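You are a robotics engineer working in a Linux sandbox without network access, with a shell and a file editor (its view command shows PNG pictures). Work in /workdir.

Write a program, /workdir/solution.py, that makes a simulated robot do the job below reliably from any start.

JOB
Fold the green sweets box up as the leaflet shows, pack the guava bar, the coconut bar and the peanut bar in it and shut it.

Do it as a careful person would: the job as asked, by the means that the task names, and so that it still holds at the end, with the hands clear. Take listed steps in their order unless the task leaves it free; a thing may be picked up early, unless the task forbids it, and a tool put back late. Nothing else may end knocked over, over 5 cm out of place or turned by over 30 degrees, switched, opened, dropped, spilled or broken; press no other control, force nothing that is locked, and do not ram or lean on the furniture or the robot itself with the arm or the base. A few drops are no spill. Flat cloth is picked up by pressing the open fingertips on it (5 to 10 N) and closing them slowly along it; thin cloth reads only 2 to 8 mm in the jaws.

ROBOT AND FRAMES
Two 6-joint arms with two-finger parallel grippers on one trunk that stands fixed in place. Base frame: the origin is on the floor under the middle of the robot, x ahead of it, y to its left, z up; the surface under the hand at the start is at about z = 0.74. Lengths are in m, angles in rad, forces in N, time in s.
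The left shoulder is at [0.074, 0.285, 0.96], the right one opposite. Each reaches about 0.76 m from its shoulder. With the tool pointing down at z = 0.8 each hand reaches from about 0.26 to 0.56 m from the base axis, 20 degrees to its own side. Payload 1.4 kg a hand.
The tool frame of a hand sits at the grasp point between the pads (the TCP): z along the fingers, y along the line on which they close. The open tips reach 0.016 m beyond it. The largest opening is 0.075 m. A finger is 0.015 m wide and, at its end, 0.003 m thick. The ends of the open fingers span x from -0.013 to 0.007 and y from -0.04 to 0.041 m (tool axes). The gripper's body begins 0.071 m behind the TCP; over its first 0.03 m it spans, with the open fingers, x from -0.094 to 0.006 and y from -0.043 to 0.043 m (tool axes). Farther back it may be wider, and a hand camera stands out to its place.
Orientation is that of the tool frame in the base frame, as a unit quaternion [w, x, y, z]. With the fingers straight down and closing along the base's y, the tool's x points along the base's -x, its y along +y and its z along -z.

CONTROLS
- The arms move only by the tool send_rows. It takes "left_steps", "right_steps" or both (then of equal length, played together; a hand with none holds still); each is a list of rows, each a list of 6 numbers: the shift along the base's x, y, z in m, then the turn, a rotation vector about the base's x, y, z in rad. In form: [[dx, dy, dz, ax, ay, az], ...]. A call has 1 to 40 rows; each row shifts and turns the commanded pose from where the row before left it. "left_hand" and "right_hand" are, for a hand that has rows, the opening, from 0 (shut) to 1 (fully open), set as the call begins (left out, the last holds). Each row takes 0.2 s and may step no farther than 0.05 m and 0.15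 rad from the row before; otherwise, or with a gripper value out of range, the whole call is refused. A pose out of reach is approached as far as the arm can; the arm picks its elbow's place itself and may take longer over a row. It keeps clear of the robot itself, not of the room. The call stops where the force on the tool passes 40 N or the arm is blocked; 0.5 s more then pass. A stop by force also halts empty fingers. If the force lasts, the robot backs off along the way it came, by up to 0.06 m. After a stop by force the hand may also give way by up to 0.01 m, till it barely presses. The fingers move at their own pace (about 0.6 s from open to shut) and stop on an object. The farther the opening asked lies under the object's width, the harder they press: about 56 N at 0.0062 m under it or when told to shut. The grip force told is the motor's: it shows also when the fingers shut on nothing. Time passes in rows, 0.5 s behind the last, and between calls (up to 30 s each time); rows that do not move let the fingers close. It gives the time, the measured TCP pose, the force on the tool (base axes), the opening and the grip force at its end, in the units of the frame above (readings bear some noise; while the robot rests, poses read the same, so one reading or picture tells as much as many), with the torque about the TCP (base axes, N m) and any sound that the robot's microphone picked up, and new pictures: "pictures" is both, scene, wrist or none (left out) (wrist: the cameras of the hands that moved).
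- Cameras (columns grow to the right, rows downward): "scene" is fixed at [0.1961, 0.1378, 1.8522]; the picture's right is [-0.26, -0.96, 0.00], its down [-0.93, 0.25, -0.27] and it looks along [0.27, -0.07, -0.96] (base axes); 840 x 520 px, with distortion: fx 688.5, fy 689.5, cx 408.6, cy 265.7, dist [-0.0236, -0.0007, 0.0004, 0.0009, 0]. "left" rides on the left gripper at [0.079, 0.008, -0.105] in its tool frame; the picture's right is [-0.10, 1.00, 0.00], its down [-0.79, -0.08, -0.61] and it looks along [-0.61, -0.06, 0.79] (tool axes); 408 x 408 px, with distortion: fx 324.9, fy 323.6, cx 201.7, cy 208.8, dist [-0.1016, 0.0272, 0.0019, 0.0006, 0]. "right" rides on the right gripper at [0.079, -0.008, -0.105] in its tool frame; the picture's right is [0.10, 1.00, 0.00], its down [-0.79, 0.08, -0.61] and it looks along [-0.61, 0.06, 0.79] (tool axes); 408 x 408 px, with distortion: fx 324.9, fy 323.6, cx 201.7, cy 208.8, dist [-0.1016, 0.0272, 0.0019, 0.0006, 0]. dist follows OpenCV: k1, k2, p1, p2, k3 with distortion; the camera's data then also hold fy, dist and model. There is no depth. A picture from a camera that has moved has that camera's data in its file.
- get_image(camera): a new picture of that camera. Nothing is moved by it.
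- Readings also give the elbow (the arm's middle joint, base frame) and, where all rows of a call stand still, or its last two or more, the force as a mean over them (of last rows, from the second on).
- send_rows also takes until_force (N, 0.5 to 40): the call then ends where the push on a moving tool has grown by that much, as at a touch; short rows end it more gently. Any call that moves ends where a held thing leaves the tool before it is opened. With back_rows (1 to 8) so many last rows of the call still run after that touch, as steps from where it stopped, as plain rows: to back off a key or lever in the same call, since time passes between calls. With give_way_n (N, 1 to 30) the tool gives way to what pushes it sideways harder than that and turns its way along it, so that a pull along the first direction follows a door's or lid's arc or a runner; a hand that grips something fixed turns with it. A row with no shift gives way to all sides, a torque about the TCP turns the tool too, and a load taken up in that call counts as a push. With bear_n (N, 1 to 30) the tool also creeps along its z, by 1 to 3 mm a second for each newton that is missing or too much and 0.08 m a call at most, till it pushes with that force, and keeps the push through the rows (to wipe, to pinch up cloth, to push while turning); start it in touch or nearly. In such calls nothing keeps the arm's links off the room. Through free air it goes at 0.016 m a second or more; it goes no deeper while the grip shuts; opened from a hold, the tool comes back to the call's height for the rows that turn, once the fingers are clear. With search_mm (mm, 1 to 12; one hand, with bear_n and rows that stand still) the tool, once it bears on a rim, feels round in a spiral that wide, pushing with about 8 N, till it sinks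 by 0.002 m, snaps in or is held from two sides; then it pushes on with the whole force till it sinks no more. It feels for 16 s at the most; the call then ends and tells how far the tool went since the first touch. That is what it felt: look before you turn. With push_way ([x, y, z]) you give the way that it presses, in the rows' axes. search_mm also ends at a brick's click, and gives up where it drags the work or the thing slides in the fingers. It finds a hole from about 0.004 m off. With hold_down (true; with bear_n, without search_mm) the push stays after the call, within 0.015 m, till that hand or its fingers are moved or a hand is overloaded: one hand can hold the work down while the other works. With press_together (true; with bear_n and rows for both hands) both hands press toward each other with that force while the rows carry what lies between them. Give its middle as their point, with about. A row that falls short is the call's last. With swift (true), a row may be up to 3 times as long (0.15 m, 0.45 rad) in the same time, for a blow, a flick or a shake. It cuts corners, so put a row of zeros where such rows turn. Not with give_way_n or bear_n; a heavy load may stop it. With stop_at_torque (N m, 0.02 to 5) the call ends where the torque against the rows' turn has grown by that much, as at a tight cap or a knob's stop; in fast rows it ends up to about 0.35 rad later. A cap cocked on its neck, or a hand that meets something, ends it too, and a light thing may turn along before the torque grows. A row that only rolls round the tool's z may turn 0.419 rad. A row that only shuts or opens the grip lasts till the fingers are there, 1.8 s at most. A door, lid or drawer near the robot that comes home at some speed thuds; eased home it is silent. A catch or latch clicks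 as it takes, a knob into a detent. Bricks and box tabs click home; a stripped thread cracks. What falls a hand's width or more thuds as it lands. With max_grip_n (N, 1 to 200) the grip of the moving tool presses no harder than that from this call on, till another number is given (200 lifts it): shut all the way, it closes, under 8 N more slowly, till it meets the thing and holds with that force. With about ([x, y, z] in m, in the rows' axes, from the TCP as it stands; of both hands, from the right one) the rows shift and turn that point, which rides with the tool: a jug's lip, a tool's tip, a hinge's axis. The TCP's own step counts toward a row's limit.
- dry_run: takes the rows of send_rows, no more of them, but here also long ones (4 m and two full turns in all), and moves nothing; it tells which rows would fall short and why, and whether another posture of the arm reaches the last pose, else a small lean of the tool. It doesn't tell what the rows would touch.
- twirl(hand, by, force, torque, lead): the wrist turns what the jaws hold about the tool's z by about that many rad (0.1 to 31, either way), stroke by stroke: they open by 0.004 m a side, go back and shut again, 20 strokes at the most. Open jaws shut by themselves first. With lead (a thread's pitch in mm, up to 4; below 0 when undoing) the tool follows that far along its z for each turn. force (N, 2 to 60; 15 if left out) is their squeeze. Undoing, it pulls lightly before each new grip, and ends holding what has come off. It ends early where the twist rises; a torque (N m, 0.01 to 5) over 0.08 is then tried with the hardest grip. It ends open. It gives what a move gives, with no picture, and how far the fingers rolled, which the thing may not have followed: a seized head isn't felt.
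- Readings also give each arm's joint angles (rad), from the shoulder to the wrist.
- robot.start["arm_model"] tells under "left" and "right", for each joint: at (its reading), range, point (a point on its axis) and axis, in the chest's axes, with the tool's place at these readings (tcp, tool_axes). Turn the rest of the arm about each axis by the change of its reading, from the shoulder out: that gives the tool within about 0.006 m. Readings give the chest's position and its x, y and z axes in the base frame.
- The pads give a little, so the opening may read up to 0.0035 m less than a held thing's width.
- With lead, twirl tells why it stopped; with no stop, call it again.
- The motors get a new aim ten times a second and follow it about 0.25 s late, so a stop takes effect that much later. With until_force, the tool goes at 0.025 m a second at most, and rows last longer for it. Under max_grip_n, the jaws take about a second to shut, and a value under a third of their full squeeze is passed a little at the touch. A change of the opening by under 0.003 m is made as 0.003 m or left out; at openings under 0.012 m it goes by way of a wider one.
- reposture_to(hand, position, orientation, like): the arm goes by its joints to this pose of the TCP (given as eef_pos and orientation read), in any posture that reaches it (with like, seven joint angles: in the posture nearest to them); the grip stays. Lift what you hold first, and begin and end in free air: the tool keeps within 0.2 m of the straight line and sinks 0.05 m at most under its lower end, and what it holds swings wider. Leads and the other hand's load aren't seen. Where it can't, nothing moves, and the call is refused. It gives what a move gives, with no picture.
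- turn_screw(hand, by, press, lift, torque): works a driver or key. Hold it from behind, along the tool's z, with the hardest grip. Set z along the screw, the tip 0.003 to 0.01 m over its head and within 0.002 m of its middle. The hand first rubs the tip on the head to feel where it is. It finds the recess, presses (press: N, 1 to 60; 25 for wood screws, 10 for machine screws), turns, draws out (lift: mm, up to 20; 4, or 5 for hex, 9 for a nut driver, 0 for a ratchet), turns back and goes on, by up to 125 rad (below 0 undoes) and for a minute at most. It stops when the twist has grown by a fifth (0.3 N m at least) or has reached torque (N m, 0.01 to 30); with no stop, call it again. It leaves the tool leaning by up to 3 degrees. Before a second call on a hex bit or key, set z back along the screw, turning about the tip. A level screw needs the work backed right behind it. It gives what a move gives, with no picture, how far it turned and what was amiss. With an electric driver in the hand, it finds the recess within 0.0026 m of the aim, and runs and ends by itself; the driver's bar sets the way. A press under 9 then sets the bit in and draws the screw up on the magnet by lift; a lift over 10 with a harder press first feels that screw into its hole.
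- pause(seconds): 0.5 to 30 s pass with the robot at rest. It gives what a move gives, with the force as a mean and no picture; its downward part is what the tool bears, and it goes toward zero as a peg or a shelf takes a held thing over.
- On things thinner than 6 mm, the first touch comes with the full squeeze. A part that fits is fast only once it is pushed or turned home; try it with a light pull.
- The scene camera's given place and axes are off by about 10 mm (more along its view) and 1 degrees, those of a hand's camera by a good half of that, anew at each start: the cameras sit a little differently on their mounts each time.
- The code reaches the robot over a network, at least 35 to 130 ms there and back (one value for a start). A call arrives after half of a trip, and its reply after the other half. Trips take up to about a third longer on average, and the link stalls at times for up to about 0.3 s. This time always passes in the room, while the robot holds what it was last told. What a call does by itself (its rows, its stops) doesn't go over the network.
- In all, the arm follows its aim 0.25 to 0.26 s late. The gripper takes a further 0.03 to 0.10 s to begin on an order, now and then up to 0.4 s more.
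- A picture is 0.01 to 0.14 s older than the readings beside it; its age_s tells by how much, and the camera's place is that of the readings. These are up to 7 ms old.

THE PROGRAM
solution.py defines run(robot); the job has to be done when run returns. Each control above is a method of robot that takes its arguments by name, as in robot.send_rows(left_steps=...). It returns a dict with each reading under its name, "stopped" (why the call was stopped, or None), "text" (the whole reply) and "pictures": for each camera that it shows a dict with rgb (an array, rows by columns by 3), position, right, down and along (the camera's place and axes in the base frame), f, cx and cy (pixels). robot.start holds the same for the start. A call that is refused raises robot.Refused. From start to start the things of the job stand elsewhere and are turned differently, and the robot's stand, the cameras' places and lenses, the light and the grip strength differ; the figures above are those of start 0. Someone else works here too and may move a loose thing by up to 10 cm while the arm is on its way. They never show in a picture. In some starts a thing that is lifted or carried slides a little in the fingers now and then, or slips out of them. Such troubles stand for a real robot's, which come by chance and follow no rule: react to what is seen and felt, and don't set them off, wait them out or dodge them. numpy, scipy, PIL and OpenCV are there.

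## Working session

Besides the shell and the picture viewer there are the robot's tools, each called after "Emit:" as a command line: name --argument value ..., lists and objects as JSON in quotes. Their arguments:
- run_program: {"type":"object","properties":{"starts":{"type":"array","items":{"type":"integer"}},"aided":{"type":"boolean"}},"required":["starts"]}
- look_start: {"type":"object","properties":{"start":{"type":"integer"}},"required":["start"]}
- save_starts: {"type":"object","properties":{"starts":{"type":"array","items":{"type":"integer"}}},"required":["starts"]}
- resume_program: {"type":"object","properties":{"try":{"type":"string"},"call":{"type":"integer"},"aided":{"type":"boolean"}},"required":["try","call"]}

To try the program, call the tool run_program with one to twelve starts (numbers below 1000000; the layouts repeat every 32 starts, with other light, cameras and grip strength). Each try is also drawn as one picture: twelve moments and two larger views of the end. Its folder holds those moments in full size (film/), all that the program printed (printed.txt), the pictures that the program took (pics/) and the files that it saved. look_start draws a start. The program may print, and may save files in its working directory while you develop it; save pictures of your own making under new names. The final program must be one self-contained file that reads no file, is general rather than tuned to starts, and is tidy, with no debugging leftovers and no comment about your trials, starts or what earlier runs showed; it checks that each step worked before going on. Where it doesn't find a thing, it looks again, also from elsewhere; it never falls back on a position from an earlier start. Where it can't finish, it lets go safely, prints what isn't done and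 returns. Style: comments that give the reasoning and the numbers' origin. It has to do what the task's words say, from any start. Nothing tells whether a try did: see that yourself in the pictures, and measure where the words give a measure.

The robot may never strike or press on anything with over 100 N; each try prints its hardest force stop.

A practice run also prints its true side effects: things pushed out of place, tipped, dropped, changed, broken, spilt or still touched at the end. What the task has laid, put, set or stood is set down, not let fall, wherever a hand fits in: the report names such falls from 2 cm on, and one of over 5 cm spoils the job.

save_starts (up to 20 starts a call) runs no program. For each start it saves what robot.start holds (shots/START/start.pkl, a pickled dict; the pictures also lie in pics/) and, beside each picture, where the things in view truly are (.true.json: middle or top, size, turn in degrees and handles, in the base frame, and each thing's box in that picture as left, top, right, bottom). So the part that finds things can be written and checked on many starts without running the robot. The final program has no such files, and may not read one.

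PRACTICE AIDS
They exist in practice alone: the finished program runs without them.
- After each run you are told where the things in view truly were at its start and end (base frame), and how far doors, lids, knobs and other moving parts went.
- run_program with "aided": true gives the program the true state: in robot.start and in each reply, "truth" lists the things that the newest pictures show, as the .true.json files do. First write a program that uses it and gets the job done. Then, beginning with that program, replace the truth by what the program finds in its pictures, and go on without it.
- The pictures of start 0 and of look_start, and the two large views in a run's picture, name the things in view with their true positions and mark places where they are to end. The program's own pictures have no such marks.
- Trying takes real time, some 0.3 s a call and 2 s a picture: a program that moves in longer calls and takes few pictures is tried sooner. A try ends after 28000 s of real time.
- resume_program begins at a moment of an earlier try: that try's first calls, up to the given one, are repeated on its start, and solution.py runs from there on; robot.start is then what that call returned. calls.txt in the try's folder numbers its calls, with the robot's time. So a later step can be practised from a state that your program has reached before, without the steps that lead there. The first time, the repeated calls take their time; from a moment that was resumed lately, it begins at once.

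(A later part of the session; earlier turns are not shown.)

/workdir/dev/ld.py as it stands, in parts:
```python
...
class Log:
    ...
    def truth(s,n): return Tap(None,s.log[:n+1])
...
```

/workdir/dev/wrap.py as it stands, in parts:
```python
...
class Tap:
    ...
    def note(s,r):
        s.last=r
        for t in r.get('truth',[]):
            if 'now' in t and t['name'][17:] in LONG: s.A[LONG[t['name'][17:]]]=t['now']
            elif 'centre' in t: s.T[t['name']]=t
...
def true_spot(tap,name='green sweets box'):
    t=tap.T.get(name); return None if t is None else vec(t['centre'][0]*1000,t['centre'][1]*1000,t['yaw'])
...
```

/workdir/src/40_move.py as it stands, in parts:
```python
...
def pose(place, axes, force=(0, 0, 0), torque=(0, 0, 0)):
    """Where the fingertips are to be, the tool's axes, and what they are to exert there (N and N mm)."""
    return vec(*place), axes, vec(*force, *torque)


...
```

```bash
cd /workdir && dev/x <<'E'
for run,A,B in (('077_start93',554,576),('077_start93',590,611),('073_start92',587,608)):
    L=Log(run); T=L.truth(A); b0=true_spot(T); o=[]
    for n in range(A,B):
        T.note(L.log[n]); j=L.job(n); b=j.box
        d=(j.left.pose()[0]-j.left.pose(j.left.goal)[0])@b.axes; e=((true_spot(T)-b0)*(1,1,0))@b.axes
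        o.append('%.0f/%.0f'%(d[1],e[1]))
    print(*o)
E
```

```text
-0/0 0/4 1/5 1/5 1/5 3/7 3/7 4/7 4/7 4/7 5/10 6/10 6/10 7/10 7/10 7/13 8/13 10/15 10/15 11/16 8/14 8/14
-1/0 -1/4 1/5 1/5 2/5 2/6 2/6 2/6 2/6 3/7 3/7 3/7 3/7 3/7 3/7 4/9 4/10 10/15 12/17 12/17 9/14
2/0 2/0 2/0 2/0 1/0 1/0 1/0 1/0 1/0 1/-2 1/-2 1/-2 1/-2 1/-2 2/-2 2/-2 2/-2 2/1 2/4 2/4 2/-2
```

```bash
cd /workdir && wc -l src/* && sed -n '/^def bend_tuck/,$p' src/70_fold*
```

```text
   80 src/10_math.py
  141 src/20_arm.py
  177 src/25_box.py
  202 src/30_see.py
   78 src/32_calibrate.py
   75 src/34_bars.py
  123 src/40_move.py
   83 src/45_table.py
  315 src/50_job.py
  137 src/60_handle.py
  106 src/62_arrange.py
  320 src/70_fold.py
   35 src/75_pack.py
   72 src/90_run.py
 1944 total
def bend_tuck(job):
    """Take the tuck flap by its end and turn it about its crease. A mere push would bend the lid instead."""
    worker, now = Hand(job, job.right), job.box.angles
    job.working = {"lid": 0, "tuck": 50}

    def on_tuck(lid, tuck, most, force=0):
        place = on_panel("tuck", 0, 229.1 + 32, {"back": 90, "lid": lid, "tuck": tuck}, -CARD / 2)[0]
        return pose(place, rot_x(min(lid + tuck, most)) @ hand(180, 30), -force * UP)

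    # Fingers that come in level would bring the wrist too near the robot's body.
    worker.pinch(on_tuck(now["lid"], now["tuck"], 65), 55)
    keys = np.linspace((now["lid"], now["tuck"]), (0, 98), 6)[1:]
    worker.go(*(on_tuck(lid, tuck, 92, 2.5) for lid, tuck in keys), step=8, wait=5)
    worker.go(on_tuck(0, 60, 92), step=8)
    worker.let_go(45)


def shut_lid(job):
    """Hold the tuck flap far bent between the fingers while the lid swings over, and press the lid home."""
    (worker, backstop), first = hands_at(job, RIGHT), job.box.angles["lid"]
    job.working = {"lid": 90, "tuck": 88}

    def fingers(place, finger, opening, pitch, force):
        """The front (-1) or the rear (1) fingertip at this place, with the fingers pitched backward."""
        return pose(place - rot_x(pitch) @ vec(0, finger * opening / 2, 0), rot_x(pitch) @ hand(180, 22), force)

    def on_tuck(lid, tuck, opening, out=34, force=3, off=1):
        """A lid that has been down before leans from the first, and so do the way and the push."""
        lean = max(0, first) * np.interp(tuck, (90, 128), (1, 0.2 if lid < 30 else 0))
        place = on_panel("tuck", 0, 229.1 + out, {"back": 90, "lid": lid + lean, "tuck": tuck}, off)[0]
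        pitch = np.interp(lid, (0, 10, 26, 67), (10, 3, 3, 38))
        return fingers(place, -1, opening, pitch, rot_x(lean) @ UP * -force)

    def on_lid(lid, opening, pitch, force=2):
        place, inward = on_panel("lid", 0, 193, {"back": 90, "lid": lid}, 1)
        return fingers(place, 1, opening, pitch, inward * force)

    # The light box would slide away from the push on the flap, so the other hand stands behind it.
    behind, aside = pose((10, 68, 40), hand(90, 58)), pose((160, 70, 110), hand(90, 40, -10))
    job.travel(backstop.arm, backstop.placed(aside), opening=0)
    backstop.approach(shifted(behind, 100, 10, 25))
    backstop.go(shifted(behind, y=9), behind, step=12)
    backstop.settle()

    if first < 72:
        start = min(0, first), min(job.box.angles["tuck"], 45)
        over = shifted(on_tuck(*start, 60, 40, off=10), z=20)
        job.travel(worker.arm, worker.placed(shifted(over, x=100, z=25)), opening=60)
        worker.approach(over, step=25)
        # The push aims at the lid's crease, so that the lid bears it like a strut and only the flap gives way.
        worker.go(on_tuck(*start, 60, 40, 0), on_tuck(3, 75, 60, 38), step=8)
        worker.insist(on_tuck(5, 90, 60, 38), on_tuck(8, 108, 60, 36), step=8)
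        worker.insist(on_tuck(14, 118, 42), opening=42, step=8)
        # 110 degrees take the flap's edge past the front wall; the rest allows for fingers that sit too high.
        worker.insist(on_tuck(24, 128, 31), opening=31, step=8)
        if worker.arm.grip < 0.8:       # the bent flap pushes back with about 3 N
            raise Trouble("the tuck flap is not between the fingers")
        # The fingers may open only when the flap's edge is down behind the front wall.
        worker.insist(*(on_tuck(lid, 128, 31) for lid in (36, 44, 52, 60, 68)), step=7)
        worker.go(on_lid(70, 50, 22, 4), opening=50, step=6, ramp=8)
    else:
        job.travel(worker.arm, worker.placed(on_lid(55, 60, 8, 0)), opening=60)
    worker.go(on_lid(78, 60, 8), on_lid(90, 60, 0), on_lid(90, 60, 0, 8), opening=60, step=6)
    worker.go(*(on_lid(lid, 60, 0, 0) for lid in (90, 84, 70)), step=4)
    worker.go(pose((40, -60, 140), hand(180, 22)))
    backstop.go(shifted(behind, y=9), shifted(behind, 100, 10, 25), aside, step=20)
```

```bash
cd /workdir && cat src/90_run* && cat dev/build.sh && ls runs | tail -20
```

```text
# ---------------------------------------------------------------- the job

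def prepare(job):
    """Find everything, make room, lay the blank crosswise and calibrate the arms there."""
    job.retry("find the blank", Job.get_bearings)
    choose_stations(job)
    job.ensure("lay the blank crosswise", lambda: is_at(job, job.crosswise), slide_blank, tries=9)
    job.retry("calibrate the arms", lambda job: job.calibrate(job.find_bars(), job.LOOKS))
    make_room(job, needed_room(job, job.box.spot[None]))


def stands(job, *creases, least, most=115):
    return all(least < job.box.angles[crease] < most for crease in creases)


def fold_walls(job):
    for _ in range(3):
        for arm, crease, x, edge, pitch in ((job.left, "front", -28, -119.4, 16), (job.right, "tuck", 0, 286.3, 0)):
            job.ensure(f"lift the {crease}'s edge", lambda: job.box.angles[crease] > 11,
                       lambda job: pry(job, arm, crease, x, edge, pitch))
        job.attempt("raise the walls", raise_walls)
        if stands(job, "front", "back", least=55):
            return
    raise Trouble("it did not work to raise the walls")


def set_straight(job):
    """Bring the box within reach of both hands, its lid pointing away. A lowered lid leaves nothing to take it by."""
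    job.ensure("set the box straight", lambda: is_at(job, job.lengthwise, 24, 7) or job.box.angles["lid"] > 20, carry_box)


def fold_sides(job):
    job.find_bars()
    make_room(job, needed_room(job))
    for side in SIDES:
        job.ensure("fold the ears in", lambda: not ears_to_fold(job, side), lambda job: fold_ears(job, side), set_straight)
    for side in SIDES:
        job.ensure("raise a side", lambda: job.box.angles["outer", side] > 18, lambda job: raise_side(job, side), set_straight)
        job.ensure("fold a side wall", lambda: ("outer", side) in job.locked, lambda job: fold_side(job, side), set_straight)


def pack_bars(job):
    for name in BARS:
        job.ensure(f"pack the {name} bar", lambda: name in job.packed, lambda job: pack(job, name),
                   before=set_straight, after=Job.find_bars, tries=6)


def shut_box(job):
    def shut():
        """Nothing may stand out of the box's outline: 3 degrees would raise the lid's edge by 6 mm."""
        return job.box.angles["lid"] > 87 and job.box.angles["tuck"] > 70

    def step(job):
        (bend_tuck if job.box.angles["lid"] < 15 and job.box.angles["tuck"] < 36 else shut_lid)(job)

    for side in SIDES:
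        job.ensure("fold a wing in", lambda: stands(job, ("wing", side), least=78), lambda job: fold_wing(job, side), set_straight)
    job.ensure("shut the lid", shut, step, set_straight, tries=8)


def run(robot):
    job = Job(robot)
    steps = [("lay the blank ready", prepare), ("raise the front and back walls", fold_walls),
             ("fold the side walls", fold_sides), ("pack the bars", pack_bars), ("shut the box", shut_box)]
    for number, (_, step) in enumerate(steps):
        try:
            step(job)
        except Trouble as trouble:
            job.withdraw()
            print(f"Stopped: {trouble}. Not done: {'; '.join(what for what, _ in steps[number:])}.")
            return
    print("The box is folded, packed and shut.")
#!/bin/bash
# build.sh final | build.sh [extra.py]
cd /workdir
if [ "$1" = final ]; then cat src/*.py > solution.py; exit; fi
cat src/*.py $1 dev/wrap.py dev/hooks.py > solution.py
python -c "import ast;ast.parse(open('solution.py').read())"
065_start71
066_start72
066_start73
066_start74
066_start76
066_start80
066_start82
067_start86
067_start88
067_start89
067_start91
067_start92
067_start93
067_start94
067_start95
073_start92
074_start93
075_start93
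076_start93
077_start93
```

```bash
cd /workdir && cat src/10_math.py src/20_arm.py src/25_box.py
```

```text
import re
from contextlib import suppress
from functools import cached_property
from typing import NamedTuple

import cv2
import numpy as np
from scipy import ndimage
from scipy.optimize import least_squares, minimize
from scipy.spatial.transform import Rotation

TABLE = 740.0                       # height of the table's top, from the task's sheet
UP = np.array([0.0, 0.0, 1.0])
DOWN = np.diag([-1.0, 1.0, -1.0])   # the tool with its fingers down, closing along y


class Trouble(Exception):
    """A step did not work."""


# ---------------------------------------------------------------- small geometry

def vec(*values):
    return np.array(values, float)


def length(v):
    return np.sqrt((v * v).sum(-1))


def unit(v):
    return v / (length(v)[..., None] + 1e-12)


def cross(a, b):
    return np.stack([a[..., 1] * b[..., 2] - a[..., 2] * b[..., 1],
                     a[..., 2] * b[..., 0] - a[..., 0] * b[..., 2],
                     a[..., 0] * b[..., 1] - a[..., 1] * b[..., 0]], -1)


def turn(rotvec):
    return cv2.Rodrigues(np.asarray(rotvec, float))[0]


def turn_of(matrix):
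    return Rotation.from_matrix(matrix).as_rotvec()


def rot_x(degrees):
    return turn([np.radians(degrees), 0, 0])


def rot_z(degrees):
    return turn([0, 0, np.radians(degrees)])


def heading(v):
    return np.degrees(np.arctan2(v[1], v[0]))


def wrap(degrees):
    return (degrees + 180) % 360 - 180


def hand(body, lean_x=0, lean_y=0):
    """Tool axes with the fingers down and the wrist leaning toward +x and +y by so many degrees.

    Each finger is a fin with one straight edge. Its slanted edge and the gripper's body point toward
    the heading `body`; the camera is on the other side and looks that way.
    """
    return turn(np.radians([-lean_y, lean_x, 0])) @ rot_z(body) @ DOWN


def hand_angles(axes):
    """The arguments of `hand` that give these tool axes."""
    back = -axes[:, 2]
    lean = unit(back[:2]) * np.degrees(np.arccos(np.clip(back[2], -1, 1)))
    return vec(heading(-(turn(np.radians([lean[1], -lean[0], 0])) @ axes)[:, 0]), *lean)


# ---------------------------------------------------------------- the arms

def picture_camera(picture):
    """The place and axes that the robot tells for a picture's camera."""
    axes = np.array([picture["right"], picture["down"], picture["along"]]).T
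    return vec(*picture["position"]) * 1000 - TABLE * UP, Rotation.from_matrix(axes).as_matrix()


class Arm:
    """One arm's kinematics, with the errors between its motors' readings and its real pose.

    A pose is (middle between the fingertips, tool axes). Calibration fills in `errors`.
    """

    JOINTS = [0, 1, 3, 4, 5, 6]     # the third of the seven readings is no joint on this robot
    FRICTION = vec(4, 14, 10, 6, 9, 8) / 1000       # rad by which a joint trails its command in free air
    STIFFNESS = vec(80, 80, 80, 10, 10, 10) * 1000  # N mm per rad, from pressing on the table
    SAG = vec(0, 2, 1, 12, 6, 0) / 1000             # rad per N m by which the links give beyond the motors
    SPARE = 0.07                                    # rad kept from each joint's end, to lead and press with
    TIP = 16                                        # from the TCP to the fingertips

    def __init__(self, name, start):
        model, chest = start["arm_model"][name], vec(*start["chest position"])
        self.name = name
        self.side = 1 if name == "left" else -1     # the sign of its shoulder's y
        self.zero = np.array(model["at"])[self.JOINTS]
        self.limits = np.array(model["range"])[self.JOINTS].T + [[self.SPARE], [-self.SPARE]]
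        self.points = (np.array(model["point"])[self.JOINTS] + chest) * 1000 - TABLE * UP
        self.axes = unit(np.array(model["axis"])[self.JOINTS])
        self.skew = cross(np.eye(3), self.axes[:, None])
        self.tool = Rotation.from_matrix(np.array(model["tool_axes"]).T).as_matrix()
        self.tip = (np.array(model["tcp"]) + chest) * 1000 - TABLE * UP + self.tool[:, 2] * self.TIP
        self.errors = np.zeros((3, 6))              # the camera's shift and turn; the joints' offsets; their sag
        self.table_colour = None                    # as this arm's camera sees it
        self.carries = None                         # the bar in its fingers
        self.read(start)
        self.forget_command()
        place, tool = self.chain(self.q)[:2]
        camera = picture_camera(start["pictures"][name])
        self.bracket = tool.T @ (camera[0] - place), tool.T @ camera[1]

    def read(self, reply):
        self.q = np.array(reply[self.name + "_joint angles"])[self.JOINTS]
        self.width = reply[self.name + "_gripper_width"] * 1000
        self.grip = reply[self.name + "_grip_force"]

    def forget_command(self):
        self.command = self.q.copy()                # what the motors were last told
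        self.goal = self.q.copy()                   # where they were meant to get by that
        self.lead = np.zeros(6)                     # the share of the command that beats friction
        self.push = np.zeros(6)                     # the force and torque that the fingertips are to exert

    def chain(self, q):
        """Fingertips, tool axes, and each joint's point and axis of an ideal arm; q may be a stack."""
        angle = (q - self.zero)[..., None, None]
        steps = np.eye(3) + np.sin(angle) * self.skew + (1 - np.cos(angle)) * (self.skew @ self.skew)
        rotation, shift, points, axes = np.broadcast_to(np.eye(3), (*q.shape[:-1], 3, 3)), 0, [], []
        for j in range(6):
            points.append(rotation @ self.points[j] + shift)
            axes.append(rotation @ self.axes[j])
            rotation = rotation @ steps[..., j, :, :]
            shift = points[j] - rotation @ self.points[j]
        return rotation @ self.tip + shift, rotation @ self.tool, np.stack(points, -2), np.stack(axes, -2)

    def weight(self, q):
        """Torque (N m) of the arm's own weight at each joint, from rough link masses (kg)."""
        place, tool, points, axes = self.chain(q)
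        masses = vec(0, 1.2, 1.0, 0.4, 0.35, 0.6)[:, None]
        middles = points.copy()
        middles[..., 1:3, :] = (points[..., 1:3, :] + points[..., 2:4, :]) / 2
        middles[..., 3:5, :] = points[..., 4:6, :]
        middles[..., 5, :] = place + tool @ vec(-44, 0, -116)
        beyond = np.triu(np.ones((6, 6)))
        lever = beyond @ (masses * middles) - beyond @ masses * points
        return (cross(lever, -9.81 * UP) * axes).sum(-1) / 1000

    def real(self, q):
        return self.chain(q + self.errors[1] + (self.SAG + self.errors[2]) * self.weight(q))

    def pose(self, q=None):
        return self.real(self.q if q is None else q)[:2]

    def mount(self):
        """The camera's place and axes in the tool's frame, from the fingertips."""
        place, axes = self.bracket
        return place + axes @ self.errors[0, :3], axes @ turn(self.errors[0, 3:])

    def camera(self, q):
        (place, tool), (shift, axes) = self.pose(q), self.mount()
        return place + tool @ shift, tool @ axes

    def jacobian(self, q):
        place, tool, points, axes = self.real(q)
        return place, tool, np.vstack([cross(axes, place - points).T, axes.T])

    def solve(self, pose, q=None, give=15):
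        """The readings near q at which the hand really has this pose; None if there are none.

        Where a joint comes to its end, the fingertips still go to their place, and the hand may be
        turned by up to `give` degrees from what was asked.
        """
        if q is None:
            plane = heading(pose[0] - self.points[0])
            q = vec(np.radians(plane), 0.5, 1.4, 1.0, 1.57, np.radians(plane - hand_angles(pose[1])[0]))
        low, high = self.limits
        weights = vec(1, 1, 1, 25, 25, 25)
        q = np.clip(q, low, high)
        for _ in range(30):
            place, tool, jacobian = self.jacobian(q)
            miss = np.r_[pose[0] - place, turn_of(pose[1] @ tool.T)]
            free = np.ones(6, bool)
            for _ in range(3):
                part = jacobian * weights[:, None] * free
                step = np.linalg.solve(part.T @ part + np.eye(6), part.T @ (miss * weights))
                stuck = ((q <= low) & (step < 0)) | ((q >= high) & (step > 0))
                if not stuck.any():
                    break
                free &= ~stuck
            size = np.abs(step).max()
            q = np.clip(q + step * min(1, 0.4 / (size + 1e-9)), low, high)
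            if size < 0.002:
                return q if length(miss[:3]) < 3 and np.degrees(length(miss[3:])) < give + 0.3 else None
        return None

    def advance(self, q, push):
        """The row that takes the command on to these readings and this push."""
        before = self.chain(self.command)
        # Friction is met by leading each joint in the way that it is going.
        self.lead = np.clip(self.lead + 1.5 * (q - self.goal), -self.FRICTION, self.FRICTION)
        bend = self.jacobian(q)[2].T @ push / self.STIFFNESS if push.any() else 0
        self.goal, self.push = q, push
        self.command = np.clip(q + self.lead + bend, *(self.limits + [[-0.8 * self.SPARE], [0.8 * self.SPARE]]))
        after = self.chain(self.command)
        shift = after[0] - before[0] - (after[1] - before[1])[:, 2] * self.TIP
        return np.r_[shift / 1000, turn_of(after[1] @ before[1].T)]

    def margin(self, q):
        """How far the tightest joint is from where it may go (rad)."""
        return np.minimum(q - self.limits[0], self.limits[1] - q).min()


# ---------------------------------------------------------------- the box

CARD = 3.0                          # the card's thickness; the creases bend about its middle
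LEFT, RIGHT = -1, 1                 # the box's sides, as signs of its x
SIDES = (RIGHT, LEFT)


def make_panels():
    """Each panel's parent, a point of its crease, the way out from there, and its outline when flat.

    The box's frame: origin under the middle of the floor panel, y toward the lid, z up. The sizes were
    measured in hand-camera pictures of the flat blank.
    """
    def mirrored(half):
        return half + [(-x, y) for x, y in half[::-1]]

    panels = {
        "floor": (None, (0, 0), (0, 1), mirrored([(83.2, -56.6), (83.2, 56.6)])),
        "front": ("floor", (0, -56.6), (0, -1),
                  mirrored([(5.4, -109.9), (9.6, -114), (11, -119.4), (79.8, -119.4), (79.8, -56.6)])),
        "back": ("floor", (0, 56.6), (0, 1), mirrored([(79.8, 56.6), (79.8, 119.4)])),
        "lid": ("back", (0, 119.4), (0, 1), mirrored([(72.1, 119.4), (72.1, 229.1)])),
        "tuck": ("lid", (0, 229.1), (0, 1),
                 mirrored([(67.3, 229.1), (67.3, 268.5), (64.4, 275.4), (60.2, 280.8), (54.5, 284.3), (48, 286.3)]))}
    ear = [(79.8, 59), (131, 59), (132.5, 63), (132.5, 101.6), (107.5, 115.6), (79.8, 117.3)]
    wing = [(72.1, 121.9), (73.9, 121.9), (88.9, 127), (102, 136.6), (116.4, 153.8), (126, 169.2), (126, 203.9),
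            (72.1, 222.9)]
    for side in SIDES:
        for name, parent, crease, outline in (
                ("front ear", "front", 79.8, [(x, -y) for x, y in ear[::-1]]),
                ("back ear", "back", 79.8, ear),
                ("wing", "lid", 72.1, wing),
                ("outer", "floor", 83.2, [(83.2, -57.9), (146.3, -57.9), (146.3, 57.9), (83.2, 57.9)]),
                ("top", ("outer", side), 146.3, [(146.3, -57.9), (152.9, -53.8), (152.9, 53.8), (146.3, 57.9)]),
                ("inner", ("top", side), 152.9, [(152.9, -53.8), (214.6, -50.7), (214.6, 50.7), (152.9, 53.8)])):
            panels[name, side] = (parent, (side * crease, 0), (side, 0), [(side * x, y) for x, y in outline[::side]])
    return {name: (parent, vec(*crease, CARD / 2), vec(*out, 0), np.array([(x, y, CARD / 2) for x, y in outline]))
            for name, (parent, crease, out, outline) in panels.items()}


PANELS = make_panels()
NAMES = list(PANELS)
CREASES = NAMES[1:]                 # a crease has the name of the panel that swings on it


def hangs_on(name, crease):
    return name is not None and (name == crease or hangs_on(PANELS[name][0], crease))


HANGS = np.array([[hangs_on(name, crease) for crease in CREASES] for name in NAMES])


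def draw_plan():
    """The flat blank at two pixels a millimetre: each panel's number, and -1 beside the card."""
    plan = np.full((1200, 1200), -1, np.int8)
    for number, name in enumerate(NAMES):
        cv2.fillPoly(plan, [np.rint(PANELS[name][3][:, :2] * 2 + 600).astype(np.int32)], number)
    return plan


PLAN = draw_plan()


def panel_at(points):
    cells = np.clip(points[..., :2] * 2 + 600.5, 0, 1199).astype(int)
    return PLAN[cells[..., 1], cells[..., 0]]


def edge_points():
    """Points every 4 mm round each panel: their place, the edge's direction, their panel, and if it is cut.

    A crease is listed once for either way that it may face.
    """
    found = []
    for number, name in enumerate(NAMES):
        outline = PANELS[name][3]
        for a, b in zip(outline, np.roll(outline, -1, 0)):
            along = unit(b - a)
            for distance in np.arange(3, length(b - a) - 2, 4):
                point = a + along * distance
                beyond = panel_at(point + cross(along, UP) * 1.2)
                neighbour = NAMES[beyond] if beyond >= 0 else "air"
                if neighbour == PANELS[name][0]:
                    found += [(point, along, number, False), (point, -along, number, False)]
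                elif neighbour == "air" or PANELS[neighbour][0] != name:
                    found.append((point, along, number, True))
    return [np.array(column) for column in zip(*found)]


def face_points():
    """Points every 14 mm all over the blank, and their panels."""
    grid = np.mgrid[-210:211:14, -112:287:14, 0:1].reshape(3, -1).T + UP * CARD / 2
    return grid[panel_at(grid) >= 0], panel_at(grid)[panel_at(grid) >= 0]


EDGES = edge_points()
FACES = face_points()


def fold(angles):
    """For creases bent by these angles (degrees), the panels' turns and shifts from their flat places."""
    turns, shifts = [np.eye(3)], [np.zeros(3)]
    for name in CREASES:
        parent, crease, out, _ = PANELS[name]
        bend = turn(cross(out, UP) * np.radians(angles.get(name, 0)))
        turns.append(turns[NAMES.index(parent)] @ bend)
        shifts.append(shifts[NAMES.index(parent)] + turns[NAMES.index(parent)] @ crease - turns[-1] @ crease)
    return np.array(turns), np.array(shifts)


def on_panel(name, x, y, angles, off=0):
    """Where the blank's point (x, y) lies, taken `off` out from the card's outer face, and the way inward."""
    turns, shifts = fold(angles)
    number = NAMES.index(name)
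    return turns[number] @ vec(x, y, -off) + shifts[number], turns[number] @ UP


class Box:
    """Where the box lies and how its creases are bent."""

    def __init__(self, x, y, yaw, angles=()):
        self.place, self.axes = vec(x, y, 0), rot_z(yaw)
        self.angles = {name: 0.0 for name in CREASES} | dict(angles)

    @property
    def spot(self):
        return vec(*self.place[:2], heading(self.axes[:, 0]))

    def bent(self, angles):
        """A copy, lying level, with some creases bent otherwise."""
        return Box(*self.spot, self.angles | angles)

    def panels(self):
        """The panels' turns and shifts from the flat blank to the robot's frame."""
        turns, shifts = fold(self.angles)
        return self.axes @ turns, shifts @ self.axes.T + self.place

    def faces(self):
        turns, shifts = self.panels()
        return np.einsum("nij,nj->ni", turns[FACES[1]], FACES[0]) + shifts[FACES[1]]

    def edges(self):
        turns, shifts = self.panels()
        return np.einsum("nij,nj->ni", turns[EDGES[2]], EDGES[0]) + shifts[EDGES[2]]

    def points(self):
        return np.vstack([self.faces(), self.edges()])

    def depths(self, eye, rays):
        """How far along each ray each panel lies; infinite where the ray passes it by."""
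        turns, shifts = self.panels()
        eyes, ways = np.einsum("pji,pj->pi", turns, eye - shifts)[:, None], rays @ turns
        depth = (CARD / 2 - eyes[..., 2]) / (ways[..., 2] + 1e-9)
        hit = panel_at(eyes + ways * depth[..., None]) == np.arange(len(NAMES))[:, None]
        return np.where(hit & (depth > 0), depth, np.inf)

    def borders(self, eye):
        """Where green borders on something else as seen from `eye`: points, ways outward, panels.

        That is so along the box's outline, and along its cut edges, which are brown.
        """
        _, along, panel, cut = EDGES
        points, turns = self.edges(), self.panels()[0][panel]
        along, face = np.einsum("nij,nj->ni", turns, along), turns[..., 2]
        distance = length(points - eye)
        rays = (points - eye) / distance[:, None]
        facing = -(rays * face).sum(1)
        out = unit(cross(rays, along)) * np.where(cut, np.sign(facing), 1)[:, None]
        points = points + np.where(cut[:, None], face * np.sign(facing)[:, None], out) * CARD / 2
        depths = self.depths(eye, unit(points + out * 2 - eye))
        depths[panel[cut], cut] = np.inf
        behind = depths.min(0) - distance
        shows_cut = cut & (-(rays * cross(along, face)).sum(1) * CARD > distance / 320)    # a pixel wide
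        seen = np.where(np.isinf(behind), ~cut | (np.abs(facing) > 0.15), shows_cut & (behind > 6))
        return points[seen], out[seen], panel[seen]
```

```bash
cd /workdir && cat src/40_move.py src/50_job.py
```

```text
# ---------------------------------------------------------------- moving

def pose(place, axes, force=(0, 0, 0), torque=(0, 0, 0)):
    """Where the fingertips are to be, the tool's axes, and what they are to exert there (N and N mm)."""
    return vec(*place), axes, vec(*force, *torque)


def shifted(start, x=0, y=0, z=0, force=(0, 0, 0)):
    return pose(start[0] + (x, y, z), start[1], force)


class Rig:
    """Both arms: turns the poses that the hands are really to take into rows, and keeps the readings."""

    FAST = 35                       # mm a row through free air

    def __init__(self, robot):
        self.robot = robot
        self.left, self.right = self.arms = [Arm(name, robot.start) for name in ("left", "right")]
        self.clicks = 0

    def other(self, arm):
        return self.left if arm is self.right else self.right

    def path(self, arm, poses, step=FAST, ramp=4):
        """Joint readings and pushes along straight lines through the poses, by `step` mm and `ramp` N a row."""
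        goals = [(arm.goal, arm.push)]
        place, axes = arm.pose(arm.goal)
        here = np.r_[place, hand_angles(axes)]
        for place, axes, wanted in poses:
            there, push = np.r_[place, hand_angles(axes)], goals[-1][1]
            # A row may turn 8.6 degrees; slow moves turn more slowly in proportion.
            count = int(max(length((there - here)[:3]) / step, length((there - here)[3:]) / min(6.3, step * 0.7),
                            length((wanted - push)[:3]) / ramp)) + 1
            for share in np.arange(1, count + 1) / count:
                between = here + (there - here) * share
                q = arm.solve((between[:3], hand(*between[3:])), goals[-1][0])
                if q is None:
                    raise Trouble(f"the {arm.name} hand cannot reach {place.round()}")
                goals.append((q, push + (wanted - push) * share))
            here = there
        return goals[1:] or goals

    def play(self, goals, openings=(), wait=0, look=False, **options):
        """Run the arms' lists of goals together; with `look`, return their cameras' views at the end.

        An arm that is pressing on something takes part, so that it keeps its command.
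        """
        goals = {arm: [(arm.goal, arm.push)] for arm in self.arms if arm.push.any()} | goals
        options |= {arm.name + "_hand": float(np.clip(width / 75, 0, 1)) for arm, width in dict(openings).items()}
        total, done = max(map(len, goals.values())) + wait + look, 0
        while done < total:
            # Before the first row and after each: how many goals are done, and what the arms have been told.
            stages = [(done, {arm: (arm.goal, arm.push, arm.command) for arm in goals})]
            rows = {arm: [] for arm in goals}
            while done < total and len(stages) <= 36:
                steps = {arm: arm.advance(*path[min(done, len(path) - 1)]) for arm, path in goals.items()}
                # A row may step 0.05 m and 0.15 rad.
                parts = int(max(max(length(row[:3]) / 0.048, length(row[3:]) / 0.145) for row in steps.values())) + 1
                done += 1
                for left in range(parts, 0, -1):
                    told = {arm: command + (arm.command - command) / left for arm, (*_, command) in stages[-1][1].items()}
                    stages.append((done, {arm: (arm.goal, arm.push, told[arm]) for arm in goals}))
                    for arm in goals:
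                        rows[arm].append((steps[arm] / parts).tolist())
            call = {arm.name + "_steps": rows[arm] for arm in goals} | options
            reply, done = self.send(call | ({"pictures": "wrist"} if look and done == total else {}), stages)
        return [View(arm, reply["pictures"][arm.name]) for arm in goals] if look else None

    def send(self, call, stages):
        """Send rows, and keep track of the commands if the call ends early. Returns the reply and the goals done."""
        def end_at(row):
            done, told = stages[min(row, len(stages) - 1)]
            for arm, state in told.items():
                arm.goal, arm.push, arm.command = state
            return done

        try:
            reply = self.robot.send_rows(**call)
        except self.robot.Refused as refusal:
            end_at(0)
            raise Trouble(f"a move was refused: {refusal}")
        for arm in self.arms:
            arm.read(reply)
        self.clicks += (reply.get("heard") or "").count("click")
        if reply["stopped"]:
            # After a stop, the robot takes the measured poses for its commands.
            done = end_at(int((re.findall(r"row (\d+)", reply["stopped"]) or [1])[0]))
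            for arm in stages[0][1]:
                arm.forget_command()
            # Card that springs out from between the fingers ends a call too; that does no harm.
            if "left the tool" not in reply["stopped"] or any(arm.carries for arm in stages[0][1]):
                raise Trouble("a hand was stopped on its way")
            return reply, done - 1
        if short := re.search(r"\(row (\d+):.*?short by ([\d.]+) m and ([\d.]+) rad", reply["text"]):
            # A row that falls short is the call's last. A few degrees alone do not matter.
            done = end_at(int(short[1]))
            if float(short[2]) > 0.002 or float(short[3]) > 0.08:
                raise Trouble("a hand could not get where it was sent")
            return reply, done
        return reply, stages[-1][0]

    def move(self, arm, *poses, step=FAST, ramp=4, opening=None, **options):
        return self.play({arm: self.path(arm, poses, step, ramp)}, () if opening is None else {arm: opening}, **options)

    def move_both(self, lefts, rights, step=FAST, ramp=4, opening=None, **options):
        goals = {arm: self.path(arm, poses, step, ramp) for arm, poses in zip(self.arms, (lefts, rights))}
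        return self.play(goals, () if opening is None else dict.fromkeys(self.arms, opening), **options)

    def settle(self, arm):
        """In free air: take out what the hand is off its goal, down to the 2 mm by which the joints stick."""
        for _ in range(4):
            miss, distance = arm.goal - arm.q, length(arm.pose()[0] - arm.pose(arm.goal)[0])
            if distance < 2 and np.abs(miss).max() < 0.02:
                break
            if distance > 20:
                raise Trouble(f"something is in the {arm.name} hand's way")
            # Rows are steps from the last command, so the next one makes up for what is taken off it here.
            arm.command = arm.command - 0.6 * miss
            arm.lead = np.clip(arm.lead + 0.6 * miss, -arm.FRICTION, arm.FRICTION)
            self.move(arm)


# ---------------------------------------------------------------- keeping track of things

class Job(Rig):
    """What the robot knows of the things on the table, and the looking that keeps it up to date."""

    def __init__(self, robot):
        super().__init__(robot)
        self.box, self.table = Box(0, 0, 0), None
        self.crosswise = self.lengthwise = None     # the spots at which the box is worked on
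        self.bars = {}              # those on the table
        self.packed = {}            # those in the box, as points in its frame
        self.surveys = 0
        self.locked = set()         # creases that the finished side walls hold fast
        self.working = {}           # the creases that the present step bends, and their expected angles
        self.tips, self.sightings = {}, []

    # ---- where the hands may go

    def heights(self, without=None):
        """A map of how high things stand, a little widened."""
        heights = np.where(self.table.room > 8, 0, UNKNOWN)
        for thing in (self.box, *(bar for name, bar in self.bars.items() if name != without)):
            points = thing.points()
            np.maximum.at(heights, cell_of(points), np.where(points[:, 2] > 2 * CARD, points[:, 2] + 3, 0))
        return ndimage.maximum_filter(heights, 3)

    def allows(self, arm, goal, heights, opening=75, give=3):
        """Whether the hand reaches this pose and is clear of everything there."""
        camera = goal[0] + goal[1] @ arm.bracket[0]
        if camera[0] < np.interp(camera[2], (100, 125, 250), (205, 170, 100)):
            return False            # the robot keeps a low camera that far ahead of its body
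        return too_low(goal, heights, opening) <= 0 and arm.solve(goal[:2], give=give) is not None

    def travel(self, arm, goal, **options):
        """Go to a pose by way of a height that clears the bars and the box."""
        place, axes = arm.pose(arm.goal)
        heights = ndimage.maximum_filter(self.heights(), 7)
        heights[heights == UNKNOWN] = 0
        way = np.linspace(place, goal[0], 12) * (1, 1, 0)
        needed = max(too_low(pose(point, turned), heights) for point in way for turned in (axes, goal[1]))
        height = np.clip(needed + 25, 60, 265)
        over = pose((*goal[0][:2], max(goal[0][2], height)), goal[1])
        return self.move(arm, self.risen(arm, height), over, goal, **options)

    def risen(self, arm, height):
        place, axes = arm.pose(arm.goal)
        return pose((*place[:2], max(place[2], height)), axes)

    def rest(self, arm):
        """Take a hand out of the other's way."""
        goal = pose((300, 420 * arm.side, 230), DOWN)
        if length(arm.pose(arm.goal)[0] - goal[0]) > 20:
            self.travel(arm, goal)

    def withdraw(self):
        """Set down or let go what the hands hold, draw the hands back along their fingers, and take them aside."""
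        def ease(arm):
            place, axes = arm.pose(arm.goal)
            self.move(arm, pose((*place[:2], 8) if holds_bar(arm) else place, axes), step=8)

        def release(arm):
            arm.carries = None
            self.move(arm, opening=arm.width + 14, max_grip_n=200, wait=2)

        def draw_back(arm):
            place, axes = arm.pose(arm.goal)
            if place[2] < 170:
                self.move(arm, pose(place + 60 * unit(UP * 0.3 - axes[:, 2]), axes), step=12)

        # A stop leaves the command up to 10 mm off, hence the settling.
        for arm in sorted(self.arms, key=lambda arm: -arm.pose()[0][2]):
            for stage in (ease, release, draw_back, draw_back, self.rest, self.settle):
                with suppress(Trouble):         # the next stage starts from wherever the hand has got to
                    stage(arm)

    # ---- looking

    def survey(self):
        """Views of the whole table, from higher up than the box's lid can stand, and from other places each time."""
        views, aside = [], (0, 30, -30)[self.surveys % 3]
        self.surveys += 1
        self.move_both(*([self.risen(arm, 200)] for arm in self.arms))
        for x, y, lean in ((250, 130, 8), (250, 380, 8), (380, 380, -10), (380, 130, -10)):
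            stations = [[pose((x, y * arm.side + aside, 255), hand(0, lean))] for arm in self.arms]
            views += self.move_both(*stations, opening=75, look=True)
        return views

    def doubts(self):
        """By how many degrees each crease may have moved unasked: friction holds it only within a band."""
        return {name: 5 if abs(angle) > 6 else 2 for name, angle in self.box.angles.items() if name not in self.locked}

    def look(self, expected):
        """Take the hands to either side of the box, and see where it is and how the expected creases stand."""
        guesses = self.box.bent(expected), self.box
        x, y, yaw = self.box.spot
        tall = [point[1] for guess in guesses for point in guess.faces() if point[2] > 100]
        stations = []
        for arm in self.arms:
            out = max([170] + [(end - y) * arm.side + 100 for end in tall])
            axes = hand(-0.5 * arm.side * heading(vec(90, out)), -15, 15 * arm.side)
            stations.append([self.risen(arm, 100), pose((np.clip(x - 90, 280, 340), y + arm.side * out, 190), axes)])
        views = self.move_both(*stations, opening=75, look=True)
        fit = self.see(views, guesses, expected)
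        if not fit.holds():
            fit = self.see(views, [search_box(views, box, yaw + np.arange(-60, 61, 4)) for box in guesses], expected)
        if not fit.holds():
            views = self.survey()
            fit = self.see(views, [search_box(views, box, range(0, 360, 4)) for box in guesses], expected)
        if not fit.holds(0.5):
            raise Trouble("the box is not to be seen")
        self.box = fit.box.bent({"lid": min(fit.box.angles["lid"], 90)})       # flush, it has no outline of its own

    def see(self, views, guesses, unsure):
        """The best fit of the box to the views. Creases that are unsure, or seem amiss, are tried at other angles."""
        doubts = self.doubts() | dict.fromkeys(unsure, 8)
        best, tried = max((fit_box(views, guess, doubts) for guess in guesses), key=lambda fit: fit.score), set()
        while crease := next((name for name in doubts if name not in tried and name in (*unsure, *best.amiss)), None):
            tried.add(crease)
            branches = [{name: guess.angles[name] for name in doubts if hangs_on(name, crease)} for guess in guesses]
            step = 10 if len(branches[0]) > 1 else 20       # a panel that carries others sweeps farther
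            for angles in branches + [{crease: angle} for angle in range(-20, 101, step)]:
                if max(abs(angle - best.box.angles[name]) for name, angle in angles.items()) > step / 2:
                    trial = fit_box(views, best.box.bent(angles), doubts | {crease: 8}, reaches=(9, 6, 4, 3, 3))
                    if trial.score > best.score + 3 and trial.box.angles[crease] < 115:     # no crease rests beyond
                        best = trial
        return best

    def confirm(self, views, loose=4):
        """Before or during a step: the box must still be where it was, within about `loose` mm."""
        fit = fit_box(views, self.box, self.doubts(), loose, reaches=(4 * loose, 2 * loose, 7, 5, 4, 3, 3))
        if fit.holds(0.5, 40):
            self.box = Box(*fit.box.spot, self.box.angles)
        elif fit.missing > 60 and not fit.holds(0.3, 0):
            raise Trouble("the box is not where it was")

    def lock(self, side):
        """With a side's tabs home, all that it encloses stands square."""
        self.locked |= {"front", "back"} | {(name, side) for name in ("outer", "top", "inner", "front ear", "back ear")}
        self.box, self.working, self.clicks = self.box.bent(dict.fromkeys(self.locked, 90)), {}, 0

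    # ---- trying things

    def tried(self, what, step):
        """Run a step, and get the hands clear if it goes wrong. Returns whether it ran to its end."""
        try:
            step(self)
            return True
        except Trouble as trouble:
            print(f"Trouble on the way to {what}: {trouble}.")
            self.withdraw()
            return False

    def attempt(self, what, step):
        """Run a step and see what has come of it. The step notes in `working` how its creases are to stand."""
        self.working = {}
        self.tried(what, step)
        self.retry("see the box", lambda job: job.look(job.working))
        self.working = {}

    def ensure(self, what, done, step, before=None, after=None, tries=4):
        """Attempt a step till it is seen to be done."""
        for _ in range(tries):
            if before and not done():
                before(self)
            if not done():
                self.attempt(what, step)
                if after:
                    self.retry(what, after)
        if not done():
            raise Trouble(f"it did not work to {what}")

    def retry(self, what, step):
        if not any(self.tried(what, step) for _ in range(3)):
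            raise Trouble(f"it did not work to {what}")

    # ---- calibrating

    # Hand turns like those of the work to come: the body's heading inward, the lean forward and outward.
    LOOKS = ((0, 0, 10), (-55, -10, 15), (60, -10, 28), (0, -30, 0), (0, -10, 45), (90, 0, 45), (-90, 0, 48),
             (-25, -15, 30), (90, -25, 22), (-70, -22, 0), (30, 5, 0))

    def calibrate(self, views, looks):
        """Look at the flat blank with each hand turned in these ways, and fit the arms' errors to all seen so far."""
        views, heights = list(views), ndimage.maximum_filter(self.heights(), 9)
        for arm in self.arms:
            self.rest(self.other(arm))
            shift, camera = arm.mount()
            middle = self.box.place + self.box.axes @ vec(0, 45, 0) + vec(0, 40 * arm.side, 0)
            for body, forward, outward in looks:
                axes = hand(-body * arm.side, forward, outward * arm.side)
                place = middle - axes @ (shift + 300 * camera @ unit(vec(0, -0.3, 1)))
                place[2] = max(place[2], 90)
                home = unit(vec(400, 200 * arm.side, place[2]) - place)
                goals = (pose(place + home * distance, axes) for distance in range(0, 201, 40))
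                goal = next((goal for goal in goals if self.allows(arm, goal, heights, give=8)), None)
                if goal:
                    views += self.move(arm, goal, opening=75, wait=1, look=True)
        self.rest(self.right)
        sightings = [sighting for view in views if (sighting := Sighting(view, self.box)).good]
        sets = self.sightings + [(self.box.spot, sightings)]
        spots, agree = calibrate(self.arms, sets, self.tips)
        if len(sightings) < len(views) / 2 or agree[-1] < 0.75:
            raise Trouble("the views of the blank do not agree")
        self.box, self.sightings = Box(*spots[-1]), sets

    def get_bearings(self):
        """Find the blank, the table's free room and the bars, and calibrate the arms roughly."""
        views = self.survey()
        for arm in self.arms:
            own = [view for view in views if view.arm is arm]
            arm.table_colour, self.tips[arm] = table_colour(own), find_fingertips(own)
        self.box = search_box(views, Box(0, 0, 0), range(0, 360, 4))
        self.table = Table(views, self.box)
        self.calibrate(views, self.LOOKS[:3])
        self.table = Table(views, self.box)
        self.find_bars(views)

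    def find_bars(self, views=None):
        """Find the bars that are not yet packed, in the box or on the table. Returns the views."""
        views = views or self.survey()
        local = (CELLS - self.box.place) @ self.box.axes
        inside = (np.abs(local[..., :2]) < (65, 45)).all(2) & bool(self.locked)
        in_reach = np.minimum(*(length(CELLS - arm.points[0] * (1, 1, 0)) for arm in self.arms)) < 700
        for name in BARS:
            if name not in self.packed:
                bar, contrast = search_bar(views, name, inside)
                if contrast > 1:    # a bar stands out by 1.7 or more, anything else in the box by 0.5 at most
                    self.packed[name] = (bar.points() - self.box.place) @ self.box.axes
                    self.bars.pop(name, None)
                else:
                    self.bars[name] = search_bar(views, name, in_reach & (self.table.support > 15))[0]
        return views


class Hand:
    """One arm at work on the box. Its poses are given in the box's frame, and mirrored for the left side."""

    def __init__(self, job, arm, side=RIGHT):
        self.job, self.arm, self.side = job, arm, side

    def placed(self, local, box=None):
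        (place, axes, push), box = local, box or self.job.box
        mirror = box.axes * (self.side, 1, 1)
        return pose(box.place + mirror @ place, mirror @ axes * (1, self.side, 1),
                    mirror @ push[:3], mirror @ push[3:] * self.side)

    def go(self, *poses, **options):
        return self.job.move(self.arm, *map(self.placed, poses), **options)

    def approach(self, *poses, **options):
        """Go to where a touch begins, and see from there that nobody has moved the box meanwhile."""
        self.job.confirm(self.go(*poses, look=True, **options))
        self.go(poses[-1])
        self.settle()

    def settle(self):
        self.job.settle(self.arm)

    def insist(self, *poses, **options):
        """Go through poses against card that gives way, and push harder till the hand is within 3 mm of the last."""
        self.go(*poses, **options)
        for _ in range(4):
            place, axes = self.arm.pose(self.arm.goal)
            miss = place - self.arm.pose()[0]
            if length(miss) < 3:
                break
            # These are 0.7 of the arm's stiffness, in N a mm.
            self.job.move(self.arm, pose(place, axes, self.arm.push[:3] + np.clip(miss, -10, 10) * (0.12, 0.12, 0.35)))

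    def hold_down(self, x, y, axes, force=18):
        """Press the shut fingertips on a flat panel."""
        self.approach(pose((x, y, 90), axes), pose((x, y, 28), axes), opening=0)
        self.go(pose((x, y, 1), axes), pose((x, y, 1), axes, -force * UP), step=6)

    def lift_off(self, up=50):
        place, axes = self.arm.pose(self.arm.goal)
        self.job.move(self.arm, pose(place, axes), pose(place + UP * up, axes), step=10, ramp=6)

    def pinch(self, local, opening):
        """Come in along the fingers, with them on either side of an upright panel, and shut them on it."""
        place, axes, _ = local
        self.job.travel(self.arm, self.placed(pose(place - axes[:, 2] * 130, axes)), opening=opening)
        self.approach(pose(place - axes[:, 2] * 70, axes))
        self.go(local, step=15)
        self.settle()
        self.go(local, opening=0, wait=3)
        if not 0.5 < self.arm.width < 3 * CARD:
            raise Trouble("the fingers missed the card")

    def pinch_front(self, x, lean=45):
        """Take the front wall by its upper third, and set it upright. Returns the hand's pose."""
        axes, height = hand(180, lean), 50 if self.job.packed else 42      # two layers of bars are 37 mm high
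        y = on_panel("front", x, -56.6 - height, self.job.box.angles, -CARD / 2)[0][1]
        self.pinch(pose((x, y, height), axes), 45)
        self.go(pose((x, -57, height), axes), step=6)
        return pose((x, -57, height), axes)

    def press(self, force):
        """Stay where the hand is, and push down with this force."""
        self.job.move(self.arm, pose(*self.arm.pose(self.arm.goal), -force * UP), ramp=6)

    def let_go(self, opening=30):
        place, axes = self.arm.pose(self.arm.goal)
        self.press(0)
        self.job.move(self.arm, opening=opening, wait=2)
        self.job.move(self.arm, pose(place - axes[:, 2] * 70, axes), step=15)
        self.job.move(self.arm, pose(place - axes[:, 2] * 130, axes))


def hands_at(job, side):
    """With the lid away from the robot: the hand on this side of the box, and the other."""
    own, other = (job.right, job.left)[::side]
    return Hand(job, own, side), Hand(job, other, -side)
```

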